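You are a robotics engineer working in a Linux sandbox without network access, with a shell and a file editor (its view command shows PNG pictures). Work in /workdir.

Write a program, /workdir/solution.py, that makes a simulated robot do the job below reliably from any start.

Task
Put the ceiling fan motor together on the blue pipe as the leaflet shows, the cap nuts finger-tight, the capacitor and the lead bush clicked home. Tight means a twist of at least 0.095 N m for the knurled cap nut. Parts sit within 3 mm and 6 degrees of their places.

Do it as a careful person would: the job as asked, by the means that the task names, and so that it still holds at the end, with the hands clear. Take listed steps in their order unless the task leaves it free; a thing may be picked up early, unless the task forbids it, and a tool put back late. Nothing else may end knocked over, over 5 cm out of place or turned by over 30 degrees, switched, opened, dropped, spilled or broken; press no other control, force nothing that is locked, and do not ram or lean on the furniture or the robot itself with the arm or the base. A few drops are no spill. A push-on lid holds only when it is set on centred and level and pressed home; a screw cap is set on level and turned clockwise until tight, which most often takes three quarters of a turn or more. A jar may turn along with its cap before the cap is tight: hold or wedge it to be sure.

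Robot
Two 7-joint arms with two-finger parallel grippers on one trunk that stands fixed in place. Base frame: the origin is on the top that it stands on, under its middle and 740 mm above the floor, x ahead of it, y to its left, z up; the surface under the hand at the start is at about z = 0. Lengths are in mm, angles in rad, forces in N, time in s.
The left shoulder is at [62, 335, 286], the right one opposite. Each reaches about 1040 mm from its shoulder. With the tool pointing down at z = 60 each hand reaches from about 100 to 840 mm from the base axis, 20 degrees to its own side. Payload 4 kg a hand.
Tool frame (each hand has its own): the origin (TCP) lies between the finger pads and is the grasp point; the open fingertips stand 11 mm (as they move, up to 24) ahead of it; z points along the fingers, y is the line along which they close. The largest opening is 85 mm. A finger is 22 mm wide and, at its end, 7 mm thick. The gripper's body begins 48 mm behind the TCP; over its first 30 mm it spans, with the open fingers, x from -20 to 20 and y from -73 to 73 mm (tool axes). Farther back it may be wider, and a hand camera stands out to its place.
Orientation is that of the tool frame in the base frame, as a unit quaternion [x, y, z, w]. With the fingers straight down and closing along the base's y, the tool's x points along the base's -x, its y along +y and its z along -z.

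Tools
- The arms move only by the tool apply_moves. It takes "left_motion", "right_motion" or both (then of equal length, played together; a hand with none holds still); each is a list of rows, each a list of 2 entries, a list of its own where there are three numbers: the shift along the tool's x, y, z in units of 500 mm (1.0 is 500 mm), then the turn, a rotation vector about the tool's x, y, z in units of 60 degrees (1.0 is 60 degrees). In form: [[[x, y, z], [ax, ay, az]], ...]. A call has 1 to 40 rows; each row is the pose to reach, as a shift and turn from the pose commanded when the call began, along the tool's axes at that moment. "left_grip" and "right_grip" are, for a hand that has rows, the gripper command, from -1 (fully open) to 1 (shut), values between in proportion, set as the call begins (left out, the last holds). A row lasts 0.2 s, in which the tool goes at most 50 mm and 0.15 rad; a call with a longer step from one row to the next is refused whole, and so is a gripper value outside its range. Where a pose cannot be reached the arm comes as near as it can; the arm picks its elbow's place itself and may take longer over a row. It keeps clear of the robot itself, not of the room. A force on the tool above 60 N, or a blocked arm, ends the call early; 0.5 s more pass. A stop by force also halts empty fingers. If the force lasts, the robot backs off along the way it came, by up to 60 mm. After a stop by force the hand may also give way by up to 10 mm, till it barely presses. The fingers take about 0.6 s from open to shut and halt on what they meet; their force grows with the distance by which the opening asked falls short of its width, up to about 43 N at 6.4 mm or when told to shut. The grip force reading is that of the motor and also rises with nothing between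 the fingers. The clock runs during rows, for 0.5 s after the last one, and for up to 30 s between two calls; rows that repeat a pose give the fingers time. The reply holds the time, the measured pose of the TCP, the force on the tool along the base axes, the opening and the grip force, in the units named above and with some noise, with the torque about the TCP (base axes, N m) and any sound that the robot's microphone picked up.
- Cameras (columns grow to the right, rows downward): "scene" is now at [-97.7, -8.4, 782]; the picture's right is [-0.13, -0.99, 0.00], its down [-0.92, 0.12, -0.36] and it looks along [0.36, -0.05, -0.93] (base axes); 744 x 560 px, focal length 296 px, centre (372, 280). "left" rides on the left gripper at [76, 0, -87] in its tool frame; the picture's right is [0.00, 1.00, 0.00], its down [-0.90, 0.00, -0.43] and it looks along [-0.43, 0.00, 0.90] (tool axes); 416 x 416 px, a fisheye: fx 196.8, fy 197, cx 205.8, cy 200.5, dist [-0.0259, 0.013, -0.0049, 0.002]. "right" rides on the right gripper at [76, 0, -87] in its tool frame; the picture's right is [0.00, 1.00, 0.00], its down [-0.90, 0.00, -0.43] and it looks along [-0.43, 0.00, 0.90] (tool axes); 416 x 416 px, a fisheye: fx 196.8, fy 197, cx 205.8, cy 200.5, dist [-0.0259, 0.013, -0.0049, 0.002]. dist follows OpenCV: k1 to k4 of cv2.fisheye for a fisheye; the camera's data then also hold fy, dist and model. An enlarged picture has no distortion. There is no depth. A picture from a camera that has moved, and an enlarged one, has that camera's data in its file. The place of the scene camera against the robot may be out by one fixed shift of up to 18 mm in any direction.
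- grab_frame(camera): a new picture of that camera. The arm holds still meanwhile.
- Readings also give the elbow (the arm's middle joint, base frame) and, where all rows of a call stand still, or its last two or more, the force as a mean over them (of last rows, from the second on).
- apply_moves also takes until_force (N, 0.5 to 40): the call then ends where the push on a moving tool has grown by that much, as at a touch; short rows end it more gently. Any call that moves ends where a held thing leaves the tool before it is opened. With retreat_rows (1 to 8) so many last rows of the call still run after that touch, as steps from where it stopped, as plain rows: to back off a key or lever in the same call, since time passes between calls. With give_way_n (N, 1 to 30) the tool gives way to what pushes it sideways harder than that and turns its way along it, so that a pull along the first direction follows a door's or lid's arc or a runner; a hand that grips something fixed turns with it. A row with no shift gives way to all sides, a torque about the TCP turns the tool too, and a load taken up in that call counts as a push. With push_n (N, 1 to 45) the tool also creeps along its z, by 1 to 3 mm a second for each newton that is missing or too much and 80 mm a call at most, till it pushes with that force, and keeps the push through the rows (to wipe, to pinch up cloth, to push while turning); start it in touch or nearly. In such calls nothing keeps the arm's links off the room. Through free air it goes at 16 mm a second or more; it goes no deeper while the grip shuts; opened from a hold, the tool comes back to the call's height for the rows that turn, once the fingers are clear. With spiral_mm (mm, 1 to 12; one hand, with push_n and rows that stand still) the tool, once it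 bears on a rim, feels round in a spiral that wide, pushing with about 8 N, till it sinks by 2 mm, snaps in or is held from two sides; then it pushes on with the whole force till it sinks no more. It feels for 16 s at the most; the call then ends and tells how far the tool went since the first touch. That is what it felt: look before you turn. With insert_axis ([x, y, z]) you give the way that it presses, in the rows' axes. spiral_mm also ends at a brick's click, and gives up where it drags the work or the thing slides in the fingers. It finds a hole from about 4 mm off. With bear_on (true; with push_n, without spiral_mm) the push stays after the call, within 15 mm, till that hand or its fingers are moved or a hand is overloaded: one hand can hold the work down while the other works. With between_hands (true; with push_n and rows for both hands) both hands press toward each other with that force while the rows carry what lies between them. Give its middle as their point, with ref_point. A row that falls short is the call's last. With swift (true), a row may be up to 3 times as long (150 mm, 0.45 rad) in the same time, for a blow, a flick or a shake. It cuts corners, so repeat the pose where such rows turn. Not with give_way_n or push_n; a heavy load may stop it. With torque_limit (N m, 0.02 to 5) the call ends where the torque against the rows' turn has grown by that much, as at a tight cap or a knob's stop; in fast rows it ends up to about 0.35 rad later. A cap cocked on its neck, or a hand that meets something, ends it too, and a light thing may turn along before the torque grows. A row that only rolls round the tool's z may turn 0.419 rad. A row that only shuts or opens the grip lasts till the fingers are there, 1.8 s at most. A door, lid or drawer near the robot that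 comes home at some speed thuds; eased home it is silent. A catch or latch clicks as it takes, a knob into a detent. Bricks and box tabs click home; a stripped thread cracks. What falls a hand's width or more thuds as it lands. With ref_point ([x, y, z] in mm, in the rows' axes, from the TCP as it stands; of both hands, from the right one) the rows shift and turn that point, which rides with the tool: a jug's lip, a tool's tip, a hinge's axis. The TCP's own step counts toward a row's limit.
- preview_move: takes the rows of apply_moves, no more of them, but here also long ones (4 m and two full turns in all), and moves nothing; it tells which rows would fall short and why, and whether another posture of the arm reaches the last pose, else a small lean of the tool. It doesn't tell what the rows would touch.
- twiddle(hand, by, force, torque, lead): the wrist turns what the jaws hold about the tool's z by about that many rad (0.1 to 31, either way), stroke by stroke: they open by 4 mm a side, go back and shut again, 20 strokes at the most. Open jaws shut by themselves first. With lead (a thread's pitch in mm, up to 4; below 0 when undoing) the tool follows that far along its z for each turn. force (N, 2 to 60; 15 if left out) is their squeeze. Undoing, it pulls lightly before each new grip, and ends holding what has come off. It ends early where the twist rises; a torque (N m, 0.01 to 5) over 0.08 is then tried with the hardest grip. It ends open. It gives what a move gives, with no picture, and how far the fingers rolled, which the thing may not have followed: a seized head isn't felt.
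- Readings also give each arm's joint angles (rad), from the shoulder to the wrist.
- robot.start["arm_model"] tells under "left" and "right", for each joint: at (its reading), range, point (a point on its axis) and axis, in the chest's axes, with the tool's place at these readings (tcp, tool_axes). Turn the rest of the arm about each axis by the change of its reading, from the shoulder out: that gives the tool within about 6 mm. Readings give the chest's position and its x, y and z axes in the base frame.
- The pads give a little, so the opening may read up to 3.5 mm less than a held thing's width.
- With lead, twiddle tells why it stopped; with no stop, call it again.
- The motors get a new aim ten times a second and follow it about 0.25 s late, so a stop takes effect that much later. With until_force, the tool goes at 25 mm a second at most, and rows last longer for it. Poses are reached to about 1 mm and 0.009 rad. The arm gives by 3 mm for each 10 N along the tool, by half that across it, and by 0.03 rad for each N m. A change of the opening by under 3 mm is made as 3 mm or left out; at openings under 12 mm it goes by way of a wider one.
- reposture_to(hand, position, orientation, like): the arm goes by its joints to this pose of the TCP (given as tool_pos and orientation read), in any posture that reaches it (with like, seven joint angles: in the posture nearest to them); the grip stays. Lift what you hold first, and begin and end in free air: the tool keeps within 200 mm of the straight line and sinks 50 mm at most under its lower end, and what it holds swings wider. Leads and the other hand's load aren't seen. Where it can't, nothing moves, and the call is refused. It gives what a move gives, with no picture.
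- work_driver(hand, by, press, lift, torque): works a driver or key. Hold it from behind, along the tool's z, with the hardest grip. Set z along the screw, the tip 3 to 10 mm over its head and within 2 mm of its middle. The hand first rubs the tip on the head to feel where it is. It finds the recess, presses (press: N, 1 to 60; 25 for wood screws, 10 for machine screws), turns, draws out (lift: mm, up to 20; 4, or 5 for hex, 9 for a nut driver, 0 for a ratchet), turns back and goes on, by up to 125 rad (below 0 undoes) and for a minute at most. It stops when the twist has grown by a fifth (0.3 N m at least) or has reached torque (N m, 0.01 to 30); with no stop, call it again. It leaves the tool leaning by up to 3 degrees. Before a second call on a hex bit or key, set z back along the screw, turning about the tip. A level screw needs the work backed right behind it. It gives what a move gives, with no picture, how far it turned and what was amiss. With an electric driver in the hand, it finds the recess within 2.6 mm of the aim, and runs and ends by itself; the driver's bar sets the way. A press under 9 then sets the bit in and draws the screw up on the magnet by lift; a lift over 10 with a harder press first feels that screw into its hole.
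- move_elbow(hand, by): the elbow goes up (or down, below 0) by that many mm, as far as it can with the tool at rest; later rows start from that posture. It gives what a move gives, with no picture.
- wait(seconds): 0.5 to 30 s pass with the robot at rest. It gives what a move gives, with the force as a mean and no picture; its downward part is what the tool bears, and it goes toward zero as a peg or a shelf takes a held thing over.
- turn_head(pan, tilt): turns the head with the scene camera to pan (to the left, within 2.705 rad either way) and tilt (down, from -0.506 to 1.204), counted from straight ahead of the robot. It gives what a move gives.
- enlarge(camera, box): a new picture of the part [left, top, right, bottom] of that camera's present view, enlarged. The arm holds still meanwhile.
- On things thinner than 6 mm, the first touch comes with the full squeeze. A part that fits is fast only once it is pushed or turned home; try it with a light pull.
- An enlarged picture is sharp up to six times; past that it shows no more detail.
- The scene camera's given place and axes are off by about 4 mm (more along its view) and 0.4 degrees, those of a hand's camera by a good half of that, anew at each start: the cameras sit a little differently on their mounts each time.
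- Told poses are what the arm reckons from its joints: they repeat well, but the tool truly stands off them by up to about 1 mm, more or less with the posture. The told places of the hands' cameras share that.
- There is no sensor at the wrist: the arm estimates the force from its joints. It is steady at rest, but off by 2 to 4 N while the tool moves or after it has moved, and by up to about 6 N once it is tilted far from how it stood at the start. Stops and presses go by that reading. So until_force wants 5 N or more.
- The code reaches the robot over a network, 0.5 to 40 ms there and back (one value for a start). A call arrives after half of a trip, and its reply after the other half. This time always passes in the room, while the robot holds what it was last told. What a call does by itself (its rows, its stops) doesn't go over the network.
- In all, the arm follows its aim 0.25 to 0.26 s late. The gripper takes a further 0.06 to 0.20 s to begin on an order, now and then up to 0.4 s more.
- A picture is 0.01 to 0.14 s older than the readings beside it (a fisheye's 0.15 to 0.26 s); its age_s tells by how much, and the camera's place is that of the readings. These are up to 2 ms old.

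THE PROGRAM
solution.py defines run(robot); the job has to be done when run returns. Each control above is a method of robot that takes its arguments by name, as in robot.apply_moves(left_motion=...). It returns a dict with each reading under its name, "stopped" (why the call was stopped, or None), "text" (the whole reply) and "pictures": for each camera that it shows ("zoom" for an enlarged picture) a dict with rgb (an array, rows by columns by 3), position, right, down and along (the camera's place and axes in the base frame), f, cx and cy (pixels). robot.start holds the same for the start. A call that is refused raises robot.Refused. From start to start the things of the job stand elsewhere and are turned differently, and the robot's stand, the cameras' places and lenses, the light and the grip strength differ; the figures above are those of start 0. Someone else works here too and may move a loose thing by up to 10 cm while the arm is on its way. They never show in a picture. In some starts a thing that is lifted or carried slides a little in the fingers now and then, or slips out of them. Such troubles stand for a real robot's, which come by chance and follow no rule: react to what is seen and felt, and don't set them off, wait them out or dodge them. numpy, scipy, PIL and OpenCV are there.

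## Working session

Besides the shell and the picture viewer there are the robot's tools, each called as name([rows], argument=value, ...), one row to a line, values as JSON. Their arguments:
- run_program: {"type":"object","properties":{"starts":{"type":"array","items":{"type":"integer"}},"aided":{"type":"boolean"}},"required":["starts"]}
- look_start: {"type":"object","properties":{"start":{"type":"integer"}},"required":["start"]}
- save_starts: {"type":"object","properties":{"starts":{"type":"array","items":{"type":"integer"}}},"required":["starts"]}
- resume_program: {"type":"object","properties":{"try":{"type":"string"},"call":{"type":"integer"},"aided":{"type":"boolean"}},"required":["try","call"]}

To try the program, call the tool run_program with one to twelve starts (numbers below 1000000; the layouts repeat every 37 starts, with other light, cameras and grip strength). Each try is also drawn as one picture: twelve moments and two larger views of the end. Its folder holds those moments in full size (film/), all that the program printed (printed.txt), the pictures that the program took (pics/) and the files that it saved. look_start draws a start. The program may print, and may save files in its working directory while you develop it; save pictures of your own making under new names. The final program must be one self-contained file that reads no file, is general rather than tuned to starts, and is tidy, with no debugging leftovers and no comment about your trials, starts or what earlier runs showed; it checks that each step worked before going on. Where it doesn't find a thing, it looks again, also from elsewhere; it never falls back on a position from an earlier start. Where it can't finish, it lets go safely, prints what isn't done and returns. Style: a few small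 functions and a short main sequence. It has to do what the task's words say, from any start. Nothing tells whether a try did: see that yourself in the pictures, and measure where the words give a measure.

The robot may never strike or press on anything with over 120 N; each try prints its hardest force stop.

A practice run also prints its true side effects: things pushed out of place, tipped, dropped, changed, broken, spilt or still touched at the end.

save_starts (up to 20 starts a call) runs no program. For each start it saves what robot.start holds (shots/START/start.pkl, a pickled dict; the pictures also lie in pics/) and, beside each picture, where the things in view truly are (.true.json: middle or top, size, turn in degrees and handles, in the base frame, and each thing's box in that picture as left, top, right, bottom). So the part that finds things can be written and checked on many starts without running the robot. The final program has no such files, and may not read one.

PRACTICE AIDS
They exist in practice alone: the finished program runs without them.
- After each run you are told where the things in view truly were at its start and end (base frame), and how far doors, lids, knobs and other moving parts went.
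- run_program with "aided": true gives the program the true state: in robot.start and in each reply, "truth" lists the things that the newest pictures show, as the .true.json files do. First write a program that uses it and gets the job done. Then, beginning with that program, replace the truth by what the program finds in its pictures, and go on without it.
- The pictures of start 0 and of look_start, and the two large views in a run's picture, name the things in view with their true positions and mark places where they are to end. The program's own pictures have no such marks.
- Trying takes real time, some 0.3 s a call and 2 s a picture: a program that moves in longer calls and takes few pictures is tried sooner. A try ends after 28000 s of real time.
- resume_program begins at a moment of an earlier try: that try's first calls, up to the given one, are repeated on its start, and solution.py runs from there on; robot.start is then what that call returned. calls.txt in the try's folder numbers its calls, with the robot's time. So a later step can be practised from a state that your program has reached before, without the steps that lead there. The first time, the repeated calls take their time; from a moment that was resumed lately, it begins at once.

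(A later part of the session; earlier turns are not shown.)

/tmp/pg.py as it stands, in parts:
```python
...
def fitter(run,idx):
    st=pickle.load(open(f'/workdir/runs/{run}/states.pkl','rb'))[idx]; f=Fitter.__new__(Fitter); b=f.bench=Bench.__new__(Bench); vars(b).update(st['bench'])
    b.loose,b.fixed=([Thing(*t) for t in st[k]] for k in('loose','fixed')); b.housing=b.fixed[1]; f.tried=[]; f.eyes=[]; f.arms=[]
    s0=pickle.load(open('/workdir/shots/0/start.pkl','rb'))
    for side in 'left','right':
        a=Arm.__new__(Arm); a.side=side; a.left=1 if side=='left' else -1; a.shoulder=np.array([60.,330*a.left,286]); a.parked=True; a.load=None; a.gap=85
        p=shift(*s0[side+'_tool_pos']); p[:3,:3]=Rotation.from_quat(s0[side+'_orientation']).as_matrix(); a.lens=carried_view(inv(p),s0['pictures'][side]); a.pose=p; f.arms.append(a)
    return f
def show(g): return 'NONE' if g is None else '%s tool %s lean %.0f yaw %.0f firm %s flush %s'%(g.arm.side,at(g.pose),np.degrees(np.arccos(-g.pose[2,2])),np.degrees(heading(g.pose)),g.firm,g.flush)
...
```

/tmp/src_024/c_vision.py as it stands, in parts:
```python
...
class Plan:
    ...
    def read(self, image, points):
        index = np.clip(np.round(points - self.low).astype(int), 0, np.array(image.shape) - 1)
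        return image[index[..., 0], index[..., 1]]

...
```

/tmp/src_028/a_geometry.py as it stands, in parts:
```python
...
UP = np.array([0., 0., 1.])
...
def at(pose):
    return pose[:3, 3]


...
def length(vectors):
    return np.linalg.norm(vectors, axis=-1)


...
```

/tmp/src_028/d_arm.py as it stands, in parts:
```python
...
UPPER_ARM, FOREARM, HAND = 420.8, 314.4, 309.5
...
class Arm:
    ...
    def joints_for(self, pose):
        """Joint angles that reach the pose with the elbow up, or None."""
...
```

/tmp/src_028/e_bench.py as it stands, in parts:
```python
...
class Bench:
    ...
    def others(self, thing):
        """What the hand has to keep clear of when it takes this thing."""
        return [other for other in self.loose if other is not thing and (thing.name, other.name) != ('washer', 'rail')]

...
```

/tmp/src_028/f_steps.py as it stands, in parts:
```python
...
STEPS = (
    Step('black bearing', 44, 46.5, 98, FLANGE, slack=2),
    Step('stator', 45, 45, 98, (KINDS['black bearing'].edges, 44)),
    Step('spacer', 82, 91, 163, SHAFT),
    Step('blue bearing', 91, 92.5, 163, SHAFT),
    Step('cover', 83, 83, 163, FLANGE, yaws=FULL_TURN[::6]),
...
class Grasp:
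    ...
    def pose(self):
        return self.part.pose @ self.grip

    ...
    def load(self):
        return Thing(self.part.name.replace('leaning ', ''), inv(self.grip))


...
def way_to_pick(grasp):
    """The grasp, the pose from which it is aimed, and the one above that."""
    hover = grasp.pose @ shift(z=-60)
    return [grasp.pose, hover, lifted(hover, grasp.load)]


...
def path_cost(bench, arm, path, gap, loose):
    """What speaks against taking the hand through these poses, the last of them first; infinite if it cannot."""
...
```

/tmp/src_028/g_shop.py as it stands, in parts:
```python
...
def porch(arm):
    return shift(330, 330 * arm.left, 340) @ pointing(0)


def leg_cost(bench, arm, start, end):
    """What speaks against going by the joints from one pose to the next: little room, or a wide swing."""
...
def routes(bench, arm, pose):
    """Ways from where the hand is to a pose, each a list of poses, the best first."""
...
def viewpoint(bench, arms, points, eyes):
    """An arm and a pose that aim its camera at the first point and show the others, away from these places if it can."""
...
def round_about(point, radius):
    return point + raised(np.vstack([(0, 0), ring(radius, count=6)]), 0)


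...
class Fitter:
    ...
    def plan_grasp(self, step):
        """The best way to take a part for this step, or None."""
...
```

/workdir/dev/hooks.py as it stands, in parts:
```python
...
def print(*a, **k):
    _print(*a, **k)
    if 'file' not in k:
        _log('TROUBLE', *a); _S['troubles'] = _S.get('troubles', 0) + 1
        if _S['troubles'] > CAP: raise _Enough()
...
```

```bash
cd /workdir; grep -H "fall short" runs/02[2-8]*/log.txt | cut -c1-230 | head -40; for s in 50 59 53; do echo == $s; grep -E "TROUBLE|sight" runs/028_start$s/log.txt | cut -c1-170 | tail -32; done
```

```text
runs/022_start45/log.txt: 659   1249     . previ  left hand would fall short: row 1 (row 1: the arm would meet the other arm; short by 152.0 mm and 0.0 rad; another posture of the arm reaches the last
runs/024_start22/log.txt: 420    859     . previ  right hand would fall short: row 2 (row 2: the arm would meet the robot's body; short by 34.0 mm and 0.0 rad; no clear posture reaches the last pose f
runs/024_start22/log.txt: 429    880     . previ  right hand would fall short: row 2 (row 2: the arm would meet the robot's body; short by 32.0 mm and 0.0 rad; no clear posture reaches the last pose f
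runs/024_start22/log.txt: 471    970     . previ  right hand would fall short: row 2 (row 2: the arm would meet the robot's body; short by 25.0 mm and 0.0 rad; no clear posture reaches the last pose f
runs/024_start22/log.txt: 529   1098     . previ  right hand would fall short: row 2 (row 2: the arm would meet the robot's body; short by 41.0 mm and 0.0 rad; no clear posture reaches the last pose f
runs/024_start22/log.txt: 539   1129     . previ  right hand would fall short: row 2 (row 2: the arm would meet the robot's body; short by 44.0 mm and 0.0 rad; no clear posture reaches the last pose f
runs/024_start22/log.txt: 549   1157     . previ  right hand would fall short: row 2 (row 2: the arm would meet the robot's body; short by 44.0 mm and 0.0 rad; no clear posture reaches the last pose f
runs/024_start22/log.txt: 560   1198     . previ  right hand would fall short: row 2 (row 2: the arm would meet the robot's body; short by 44.0 mm and 0.0 rad; no clear posture reaches the last pose f
runs/024_start22/log.txt: 571   1232     . previ  right hand would fall short: row 2 (row 2: the arm would meet the robot's body; short by 42.0 mm and 0.0 rad; no clear posture reaches the last pose f
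runs/024_start22/log.txt: 592   1292     . previ  right hand would fall short: row 2 (row 2: the arm would meet the robot's body; short by 46.0 mm and 0.0 rad; no clear posture reaches the last pose f
runs/024_start22/log.txt: 602   1320     . previ  right hand would fall short: row 2 (row 2: the arm would meet the robot's body; short by 46.0 mm and 0.0 rad; no clear posture reaches the last pose f
runs/024_start22/log.txt: 613   1355     . previ  right hand would fall short: row 2 (row 2: the arm would meet the robot's body; short by 45.0 mm and 0.0 rad; no clear posture reaches the last pose f
runs/024_start22/log.txt: 624   1397     . previ  right hand would fall short: row 2 (row 2: the arm would meet the robot's body; short by 42.0 mm and 0.0 rad; no clear posture reaches the last pose f
runs/024_start22/log.txt: 634   1435     . previ  right hand would fall short: row 2 (row 2: the arm would meet the robot's body; short by 46.0 mm and 0.0 rad; no clear posture reaches the last pose f
runs/024_start22/log.txt: 646   1464     . previ  right hand would fall short: row 2 (row 2: the arm would meet the robot's body; short by 42.0 mm and 0.0 rad; no clear posture reaches the last pose f
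runs/024_start22/log.txt: 657   1506     . previ  right hand would fall short: row 2 (row 2: the arm would meet the robot's body; short by 41.0 mm and 0.0 rad; no clear posture reaches the last pose f
runs/024_start22/log.txt: 668   1540     . previ  right hand would fall short: row 2 (row 2: the arm would meet the robot's body; short by 41.0 mm and 0.0 rad; no clear posture reaches the last pose f
runs/024_start22/log.txt: 678   1572     . previ  right hand would fall short: row 2 (row 2: the arm would meet the robot's body; short by 46.0 mm and 0.0 rad; no clear posture reaches the last pose f
runs/024_start22/log.txt: 688   1600     . previ  right hand would fall short: row 2 (row 2: the arm would meet the robot's body; short by 42.0 mm and 0.0 rad; no clear posture reaches the last pose f
runs/024_start22/log.txt: 709   1657     . previ  right hand would fall short: row 2 (row 2: the arm would meet the robot's body; short by 41.0 mm and 0.0 rad; no clear posture reaches the last pose f
runs/024_start22/log.txt: 720   1699     . previ  right hand would fall short: row 2 (row 2: the arm would meet the robot's body; short by 41.0 mm and 0.0 rad; no clear posture reaches the last pose f
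runs/024_start22/log.txt: 730   1737     . previ  right hand would fall short: row 2 (row 2: the arm would meet the robot's body; short by 44.0 mm and 0.0 rad; no clear posture reaches the last pose f
runs/024_start22/log.txt: 740   1765     . previ  right hand would fall short: row 2 (row 2: the arm would meet the robot's body; short by 44.0 mm and 0.0 rad; no clear posture reaches the last pose f
runs/024_start22/log.txt: 751   1800     . previ  right hand would fall short: row 2 (row 2: the arm would meet the robot's body; short by 44.0 mm and 0.0 rad; no clear posture reaches the last pose f
runs/028_start37/log.txt: 833   2116     . previ  right hand would fall short: row 2 (row 2: the arm would meet the robot's body; short by 29.0 mm and 0.0 rad; no clear posture reaches the last pose f
runs/028_start37/log.txt: 878   2196     . previ  left hand would fall short: row 2 (row 2: the arm would meet the robot's body; short by 36.0 mm and 0.0 rad; no clear posture reaches the last pose fr
runs/028_start37/log.txt: 893   2253     . previ  right hand would fall short: row 2 (row 2: the arm would meet the robot's body; short by 16.0 mm and 0.0 rad; no clear posture reaches the last pose f
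runs/028_start37/log.txt: 954   2413     . previ  right hand would fall short: row 2 (row 2: the arm would meet the robot's body; short by 11.0 mm and 0.0 rad; no clear posture reaches the last pose f
runs/028_start50/log.txt: 237    404     . previ  right hand would fall short: row 2 (row 2: the arm would meet the robot's body; short by 54.0 mm and 0.0 rad; no clear posture reaches the last pose f
runs/028_start59/log.txt: 484    911     . previ  right hand would fall short: row 2 (row 2: the arm would meet the robot's body; short by 39.0 mm and 0.0 rad; no clear posture reaches the last pose f
runs/028_start59/log.txt: 494    945     . previ  right hand would fall short: row 2 (row 2: the arm would meet the robot's body; short by 39.0 mm and 0.0 rad; no clear posture reaches the last pose f
== 50
 248    424 sight left washer [180.5 367.8 15.0 | tilt 0.0 yaw 100.0] tool [178.5 378.7 37.7 | tilt 43.0 yaw 100.0]
 259    442 TROUBLE washer: stopped (left hand): the held thing left the tool; the commanded pose is now the measured one
 279    465 sight left washer [348.8 383.7 0.0 | tilt 0.0 yaw 0.0] tool [348.8 383.7 24.7 | tilt 0.0 yaw 0.0]
 309    505 sight left washer [301.4 416.9 0.0 | tilt 0.0 yaw 0.0] tool [301.4 416.9 24.7 | tilt 0.0 yaw 15.0]
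 336    545 sight left nut [333.8 455.1 0.0 | tilt 0.0 yaw 0.0] tool [333.8 455.1 27.7 | tilt 0.0 yaw 0.0]
 369    763 sight right nut [183.2 84.9 0.0 | tilt 0.0 yaw 0.0] tool [179.1 84.9 29.2 | tilt 9.7 yaw 180.0]
 388    799 sight right nut [403.9 -25.7 0.0 | tilt 0.0 yaw 0.0] tool [403.9 -25.7 27.7 | tilt 0.0 yaw 105.0]
 419   1014 TROUBLE looking: the arm finds no way there
 419   1014 sight right nut [-50.6 382.0 0.0 | tilt 0.0 yaw 0.0] tool [-54.0 378.6 30.0 | tilt 20.1 yaw 45.0]
 423   1021 TROUBLE nut: the arm finds no way there
 427   1029 TROUBLE looking: the arm finds no way there
 433   1039 TROUBLE nut: the arm finds no way there
 435   1042 TROUBLE looking: the arm finds no way there
 441   1049 TROUBLE nut: the arm finds no way there
 443   1052 TROUBLE looking: the arm finds no way there
 449   1059 TROUBLE nut: the arm finds no way there
 451   1062 TROUBLE looking: the arm finds no way there
 457   1068 TROUBLE nut: the arm finds no way there
 459   1071 TROUBLE looking: the arm finds no way there
 465   1078 TROUBLE nut: the arm finds no way there
 467   1081 TROUBLE looking: the arm finds no way there
 473   1088 TROUBLE nut: the arm finds no way there
 475   1091 TROUBLE looking: the arm finds no way there
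 481   1098 TROUBLE nut: the arm finds no way there
 483   1100 TROUBLE looking: the arm finds no way there
 489   1107 TROUBLE nut: the arm finds no way there
 491   1110 TROUBLE looking: the arm finds no way there
 497   1117 TROUBLE nut: the arm finds no way there
 499   1120 TROUBLE looking: the arm finds no way there
 505   1127 TROUBLE nut: the arm finds no way there
 507   1130 TROUBLE looking: the arm finds no way there
 513   1137 TROUBLE nut: the arm finds no way there
== 59
 104    232 TROUBLE housing: stopped (left hand): the held thing left the tool; the commanded pose is now the measured one
 123    258 sight right housing [280.1 67.4 45.4 | tilt 15.4 yaw -92.3] tool [281.6 59.8 73.6 | tilt 15.4 yaw 27.6]
 166    357 sight right housing [427.6 -326.7 -0.7 | tilt 0.2 yaw -89.4] tool [427.7 -326.6 28.5 | tilt 0.2 yaw 90.6]
 226    472 TROUBLE looking: the arm finds no way there
 241    510 TROUBLE looking: the arm finds no way there
 249    527 sight left stator [168.7 -152.0 -0.3 | tilt 0.3 yaw -0.0] tool [168.6 -152.5 97.9 | tilt 0.3 yaw -150.0]
 280    585 sight left black bearing [167.0 -147.0 0.0 | tilt 0.0 yaw 0.0] tool [167.0 -147.0 27.3 | tilt 0.0 yaw 165.0]
 291    600 TROUBLE black bearing: the fingers did not get it
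 304    643 sight right black bearing [248.9 -171.4 0.0 | tilt 0.0 yaw 0.0] tool [252.1 -168.2 29.7 | tilt 20.1 yaw 45.0]
 334    694 sight left stator [551.5 396.8 -0.9 | tilt 0.3 yaw 0.0] tool [551.6 397.2 97.3 | tilt 0.3 yaw 75.0]
 358    732 sight left spacer [397.9 122.9 0.0 | tilt 0.0 yaw 0.0] tool [397.9 122.9 26.0 | tilt 0.0 yaw -15.0]
 382    764 sight left blue bearing [364.1 -48.1 0.0 | tilt 0.0 yaw 0.0] tool [364.1 -48.1 25.0 | tilt 0.0 yaw -30.0]
 407    799 sight left cover [362.3 363.2 0.0 | tilt 0.0 yaw 15.2] tool [362.3 363.2 34.8 | tilt 0.0 yaw 0.2]
 434    848 sight right washer [197.0 263.9 15.0 | tilt 0.0 yaw 101.8] tool [197.9 259.8 38.2 | tilt 9.7 yaw 101.8]
 458    879 sight right washer [188.4 303.3 15.0 | tilt 0.0 yaw 101.7] tool [189.4 298.6 39.0 | tilt 20.1 yaw 101.7]
 482    909 sight right washer [180.2 342.3 15.0 | tilt 0.0 yaw 101.8] tool [181.2 337.6 39.0 | tilt 20.1 yaw 101.8]
 484    911 TROUBLE washer: the arm cannot get there
 492    934 sight right washer [180.9 342.1 15.0 | tilt 0.0 yaw 101.8] tool [181.9 337.3 39.0 | tilt 20.1 yaw -78.2]
 494    945 TROUBLE washer: the arm cannot get there
 505    972 sight left washer [180.9 342.1 15.0 | tilt 0.0 yaw 101.2] tool [183.1 331.2 37.7 | tilt 43.0 yaw -78.8]
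 516    986 TROUBLE washer: the fingers did not get it
 526   1004 sight left washer [153.0 445.9 0.0 | tilt 0.0 yaw 0.0] tool [155.3 448.3 27.0 | tilt 29.8 yaw 45.0]
 538   1031 TROUBLE washer: stopped (left hand): the held thing left the tool; the commanded pose is now the measured one
 659   1287 sight left washer [314.7 49.0 103.2 | tilt 69.6 yaw 40.4] tool [322.5 49.1 122.5 | tilt 43.0 yaw 6.3]
 665   1295 TROUBLE washer: it is not there as expected
 677   1329 sight right washer [389.4 127.5 6.1 | tilt 89.0 yaw 11.0] tool [389.6 126.0 23.9 | tilt 0.0 yaw 71.0]
 683   1338 TROUBLE washer: it is not there as expected
 694   1368 TROUBLE washer: stopped (left hand): the arm was blocked; the commanded pose is now the measured one
 714   1413 TROUBLE looking: the arm finds no way there
 721   1434 TROUBLE looking: the arm finds no way there
 727   1456 TROUBLE looking: stopped (left hand): the arm was blocked; the commanded pose is now the measured one
 732   1469 TROUBLE Stopped, since no washer was found where it can be taken. Not fitted: washer, washer, nut, nut, nut, nut, clip, capacitor, bush
== 53
  70    148 TROUBLE looking: there is no place to look from
  79    163 sight right housing [545.2 -34.9 38.3 | tilt 0.5 yaw -179.9] tool [545.2 -35.1 67.5 | tilt 0.5 yaw 15.1]
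 100    202 sight right nut [537.0 -51.8 0.0 | tilt 0.0 yaw 0.0] tool [537.0 -51.8 27.7 | tilt 0.0 yaw 60.0]
 124    247 sight right housing [98.6 155.3 0.1 | tilt 0.8 yaw 179.2] tool [98.8 155.0 29.3 | tilt 0.8 yaw 14.2]
 160    320 sight left black bearing [283.0 -161.0 0.0 | tilt 0.0 yaw 0.0] tool [283.0 -161.0 27.3 | tilt 0.0 yaw -60.0]
 170    333 TROUBLE black bearing: it slipped out
 190    367 sight left black bearing [274.5 -163.7 0.0 | tilt 0.0 yaw 0.0] tool [274.5 -163.7 27.3 | tilt 0.0 yaw -135.0]
 201    382 TROUBLE black bearing: the fingers did not get it
 214    407 sight right black bearing [209.7 -89.1 0.0 | tilt 0.0 yaw 0.0] tool [211.7 -85.7 28.9 | tilt 9.7 yaw 60.0]
 241    449 sight right stator [288.5 145.0 -1.1 | tilt 0.1 yaw -0.0] tool [288.4 144.8 97.1 | tilt 0.1 yaw -15.0]
 252    466 TROUBLE stator: stopped (right hand): the held thing left the tool; the commanded pose is now the measured one
 270    512 sight right stator [329.9 123.3 -0.1 | tilt 0.3 yaw 0.0] tool [329.5 123.7 98.1 | tilt 0.3 yaw 135.0]
 292    568 sight right stator [198.7 54.6 -1.1 | tilt 0.3 yaw 0.0] tool [198.4 55.0 97.1 | tilt 0.3 yaw 150.0]
 314    624 sight right stator [198.7 54.0 -0.5 | tilt 0.1 yaw 0.0] tool [198.7 54.3 97.7 | tilt 0.1 yaw 150.0]
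 333    685 TROUBLE looking: the arm finds no way there
 333    685 sight right stator [198.8 55.4 0.0 | tilt 0.0 yaw -0.0] tool [198.8 55.4 98.2 | tilt 0.0 yaw 75.0]
 355    750 sight right stator [199.5 54.3 0.1 | tilt 0.2 yaw 0.0] tool [199.2 54.3 98.3 | tilt 0.2 yaw 150.0]
 377    822 sight right stator [198.8 55.1 -0.8 | tilt 0.1 yaw 0.0] tool [199.0 55.0 97.4 | tilt 0.1 yaw -30.0]
 399    886 sight right stator [197.2 55.4 -0.7 | tilt 0.2 yaw 0.0] tool [197.4 55.2 97.5 | tilt 0.2 yaw -30.0]
 415    921 TROUBLE Stopped, since the stator could not be put in its place. Not fitted: stator, spacer, blue bearing, cover, washer, washer, washer, washer, nut, nut, nu
```

```bash
cd /workdir; grep -m3 repos runs/028_start50/calls.txt | cut -c1-400; ls runs/028_start50 | head; cat > /tmp/pr3.py <<'E'
exec(open('/tmp/pg.py').read().split("if __name__")[0])
R=pickle.load(open('/tmp/R.pkl','rb'))
f=fitter('028_start59',5); A={a.side:a for a in f.arms}
def seg(a,pose,M):
    w=(at(pose)-HAND*pose[:3,2])[:2]; s=a.shoulder[:2]; t=np.clip((M-s)@(w-s)/((w-s)@(w-s)),0,1); return length(s+t*(w-s)-M)
for r in R:
    if r['why']=='body' and r['lab']=='hard' and (r['trunk']>-5 and r['left']>-5):
        print(r['side'],r['reg'],at(r['pose']).round(),'wrist',(at(r['pose'])-HAND*r['pose'][:3,2]).round(),'left %.0f trunk %.0f'%(r['left'],r['trunk']),'swing %.2f'%r['q'][0],'mast %.0f'%seg(A[r['side']],r['pose'],np.array([-70,0])),r['row1'])
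print()
for r in R:
    if r['why']=='arm' and r['lab']=='hard' and (r['trunk']>-5 and r['left']>0):
        print(r['side'],r['reg'],at(r['pose']).round(),'wrist',(at(r['pose'])-HAND*r['pose'][:3,2]).round(),'left %.0f trunk %.0f'%(r['left'],r['trunk']),'swing %.2f'%r['q'][0],r['row1'])
E
python3 /tmp/pr3.py
```

```text
5 10.2 s reposture_to
6 14.0 s reposture_to
7 21.9 s reposture_to
calls.txt
film
film.png
fits.pkl
log.txt
pics
printed.txt
solution.py
states.pkl
right trunk [-139.   40.  300.] wrist [-139.   40.  610.] left 226 trunk 4 swing 2.06 mast 42 True
right trunk [-156.  -24.  300.] wrist [-156.  -24.  610.] left 297 trunk 10 swing 2.19 mast 84 True
left base [122. 385.  32.] wrist [ 49. 583. 259.] left 2 trunk 323 swing 1.62 mast 355 True
left base [ 55. 253.  41.] wrist [-106.  116.  267.] left -3 trunk 41 swing -2.23 mast 121 True
right base [181. 312.  28.] wrist [152. 268. 333.] left -2 trunk 237 swing 1.42 mast 179 False
right base [171. 295.  32.] wrist [171. 295. 341.] left -1 trunk 235 swing 1.40 mast 186 False
right trunk [-117. -116.  215.] wrist [-149.  -15.  506.] left 335 trunk 22 swing 2.16 mast 75 True
right trunk [  6. 261. 300.] wrist [  6. 261. 610.] left 21 trunk 127 swing 1.66 mast 100 True
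right trunk [-148.  -99.  215.] wrist [-67. -30. 506.] left 319 trunk -2 swing 1.97 mast 30 True
right trunk [-147.  -36.  300.] wrist [-147.  -36.  610.] left 278 trunk 9 swing 2.19 mast 84 True
right trunk [-152.    2.  300.] wrist [-152.    2.  610.] left 293 trunk 13 swing 2.14 mast 68 True
right trunk [-145.   48.  215.] wrist [-145.   48.  524.] left 243 trunk 17 swing 2.07 mast 43 True
left base [116. 386.  33.] wrist [327. 401. 259.] left -1 trunk 307 swing 0.26 mast 355 False
left base [140. 308.  42.] wrist [343. 366. 268.] left 2 trunk 258 swing 0.13 mast 355 False
right trunk [-44. 175. 215.] wrist [-100.  318.  484.] left 50 trunk 93 swing 1.81 mast 47 True
right trunk [-72. 119. 215.] wrist [-154.   51.  506.] left 136 trunk 3 swing 2.08 mast 49 True
right trunk [  71. -174.  215.] wrist [  53. -223.  520.] left 414 trunk 121 swing 1.64 mast 255 False
right trunk [-139.   99.  215.] wrist [-150.   -6.  506.] left 228 trunk 9 swing 2.15 mast 70 True
left base [ 52. 413.  33.] wrist [224. 536. 259.] left 5 trunk 336 swing 0.90 mast 355 True
left base [134. 369.  40.] wrist [230. 557. 266.] left 3 trunk 316 swing 0.93 mast 355 False
left base [ 66. 417.  41.] wrist [240. 536. 267.] left 7 trunk 342 swing 0.85 mast 355 False

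right base [132. 262.  34.] wrist [ 12.  88. 261.] left 9 trunk 15 swing 1.69 False
right trunk [-25. 306. 300.] wrist [ 76. 274. 591.] left 1 trunk 189 swing 1.54 True
right trunk [-63. 283. 300.] wrist [-11. 273. 605.] left 26 trunk 170 swing 1.69 True
right base [-30. 369.  33.] wrist [-236.  322.  259.] left 18 trunk 242 swing 2.00 True
right base [115. 261.  28.] wrist [116. 209. 333.] left 1 trunk 128 swing 1.47 False
right base [-52. 344.  31.] wrist [-52. 344. 341.] left 6 trunk 235 swing 1.74 True
right trunk [-148.  195.  215.] wrist [-80. 276. 506.] left 100 trunk 125 swing 1.80 False
right trunk [-62. 288. 215.] wrist [-62. 288. 524.] left 21 trunk 176 swing 1.77 True
right trunk [ 54. 218. 300.] wrist [ 11. 249. 605.] left 17 trunk 132 swing 1.65 True
right trunk [-61. 189. 215.] wrist [ 37. 307. 484.] left 8 trunk 113 swing 1.61 True
right trunk [-11. 256. 300.] wrist [-11. 256. 610.] left 6 trunk 148 swing 1.69 True
right trunk [-100.  291.  215.] wrist [-52. 271. 520.] left 8 trunk 165 swing 1.75 False
right trunk [-101.  294.  300.] wrist [-101.  294.  610.] left 51 trunk 202 swing 1.82 True
```

```bash
cd /workdir; cat > /tmp/t1.py <<'E'
exec(open('/tmp/pg.py').read().split("if __name__")[0])
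f=fitter('028_start50',12); print([(t.name,at(t.pose).round()) for t in f.bench.loose], f.bench.walls)
R=f.arms[1]; f.arms=f.arms[:1]
for k in range(3):
    g=f.plan_grasp(STEPS[12]); print(show(g))
    if g:
        path=way_to_pick(g); print([g.arm.joints_for(p).round(2).tolist() for p in path], path_cost(f.bench,g.arm,path,g.gap,f.bench.others(g.thing)))
        f.tried.append((g.arm,g.pose))
t=[t for t in f.bench.loose if t.name=='nut'][0]
v=viewpoint(f.bench,f.arms,round_about(at(t.pose)+18*UP,7),[]); print(v and (at(v[1]),v[0].joints_for(v[1]).round(2).tolist()))
f.arms[0].pose=porch(f.arms[0])
if v:
    for r in islice(routes(f.bench,f.arms[0],v[1]),4): print([at(p).round() for p in r], sum(leg_cost(f.bench,f.arms[0],a,b) for a,b in zip([f.arms[0].pose]+r,r)))
E
python3 /tmp/t1.py; grep -E "TROUBLE|sight|END" runs/02[2-4]_start13/log.txt | cut -c1-190 | tail -20; ls runs/028_start50/pics | head -5
```

```text
000_left.json
000_left.png
000_right.json
000_right.png
000_scene.jsonTraceback (most recent call last):
  File "/tmp/t1.py", line 2, in <module>
    f=fitter('028_start50',12); print([(t.name,at(t.pose).round()) for t in f.bench.loose], f.bench.walls)
  File "<string>", line 3, in fitter
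KeyError: 12
grep: runs/02[2-4]_start13/log.txt: No such file or directory
```

View /workdir/runs/028_start50/film.png

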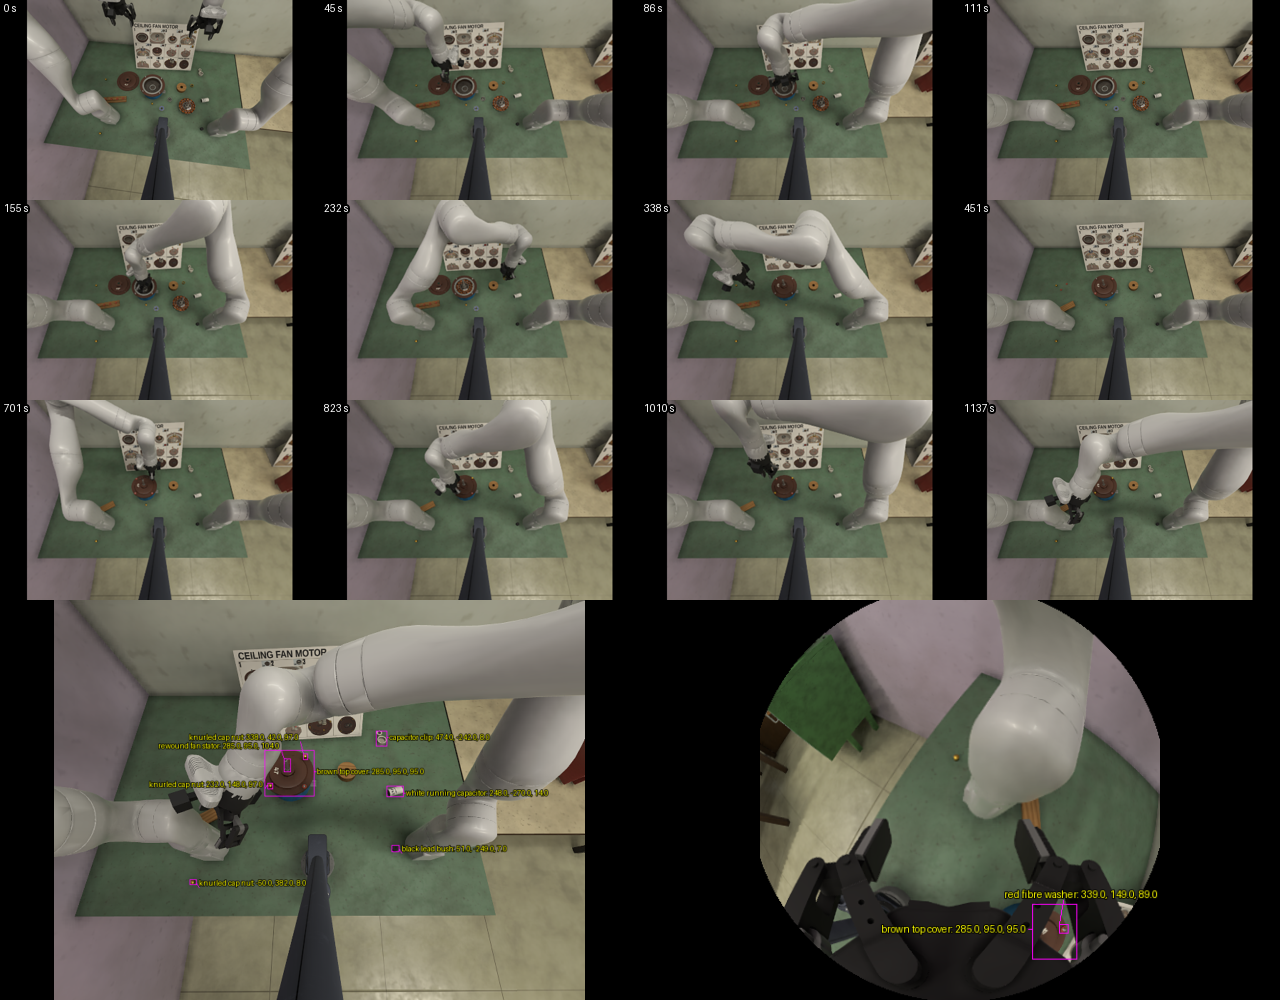

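```bash
cd /workdir; sed -i "s/,12); print/,11); print/; s/STEPS\[12\]/STEPS[11]/" /tmp/t1.py; python3 /tmp/t1.py; ls -d runs/*start13 runs/*start50; grep -E "TROUBLE|sight|END" runs/0*_start13/log.txt | cut -c1-190 | tail -20
```

```text
[('rest', array([ 327., -103.,    0.])), ('rail', array([171., 348.,   0.])), ('clip', array([ 493., -237.,    0.])), ('lying capacitor', array([ 249., -274.,    0.])), ('bush', array([  53., -250.,    0.])), ('nut', array([-51., 382.,   0.])), ('nut', array([113., 389.,   0.]))] [[-141.73 -520.53]
 [ 688.83  709.11]]
left tool [-54.06 387.89  29.96] lean 30 yaw 120 firm True flush False
[[2.36, 0.68, 0.0, 2.44, 0.25, 0.54, 0.01], [2.33, 0.52, 0.0, 2.33, 0.16, 0.81, 0.09], [2.33, 0.16, 0.0, 2.15, 0.12, 1.34, 0.18]] 11.882365369351588
left tool [-56.21 372.32  28.7 ] lean 43 yaw -120 firm True flush False
[[-2.58, 0.85, 0.0, 2.46, -0.59, 0.61, 0.14], [-2.51, 0.69, 0.0, 2.35, -0.38, 0.85, -0.06], [-2.51, 0.25, 0.0, 2.23, -0.29, 1.37, -0.26]] 9.170993327383414
left tool [-47.76 392.71  28.7 ] lean 43 yaw 75 firm True flush False
[[1.77, 0.84, 0.0, 2.43, 0.54, 0.63, -0.1], [1.71, 0.69, 0.0, 2.32, 0.35, 0.87, 0.07], [1.71, 0.27, 0.0, 2.2, 0.27, 1.39, 0.25]] 12.122976456396605
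(array([-91.38, 311.1 , 215.  ]), [-2.72, -0.11, 0.0, 2.32, -0.16, 1.13, 2.59])
[array([206., 286., 215.]), array([-91., 311., 215.])] 0
[array([330., 120., 340.]), array([206., 286., 215.]), array([-91., 311., 215.])] 0
[array([-91., 311., 305.]), array([-91., 311., 215.])] 8.41416385482168
[array([330., 330., 430.]), array([-91., 311., 305.]), array([-91., 311., 215.])] 14.136614585319165
runs/015_start13
runs/019_start13
runs/028_start50
 215    375 sight right washer [185.2 328.5 15.0 | tilt 0.0 yaw 100.7] tool [186.0 324.4 36.7 | tilt 9.7 yaw -79.3]
 217    387 TROUBLE washer: the arm cannot get there
 219    389 sight right washer [170.8 407.7 15.0 | tilt 0.0 yaw 100.8] tool [171.6 403.7 36.7 | tilt 9.7 yaw 100.8]
 222    401 TROUBLE washer: the arm finds no way there
 226    407 sight right washer [171.4 408.9 15.0 | tilt 0.0 yaw 100.8] tool [172.1 404.8 36.7 | tilt 9.7 yaw -79.2]
 229    418 TROUBLE washer: the arm finds no way there
 231    422 sight right washer [184.6 328.3 15.0 | tilt 0.0 yaw 100.9] tool [185.4 324.3 36.7 | tilt 9.7 yaw 100.9]
 233    425 TROUBLE washer: the arm cannot get there
 239    439 sight left washer [179.2 368.9 15.0 | tilt 0.0 yaw 100.0] tool [177.2 379.8 36.2 | tilt 43.0 yaw 100.0]
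 249    454 TROUBLE washer: there is no place to set it down
 250    456 TROUBLE washer: there is no place to set it down
 251    458 TROUBLE washer: there is no place to set it down
 252    460 TROUBLE washer: there is no place to set it down
 253    462 TROUBLE washer: there is no place to set it down
 254    463 TROUBLE washer: there is no place to set it down
 255    465 TROUBLE washer: there is no place to set it down
 256    467 TROUBLE washer: there is no place to set it down
 257    469 TROUBLE washer: there is no place to set it down
 258    471 TROUBLE washer: there is no place to set it down
 258    471 END
```

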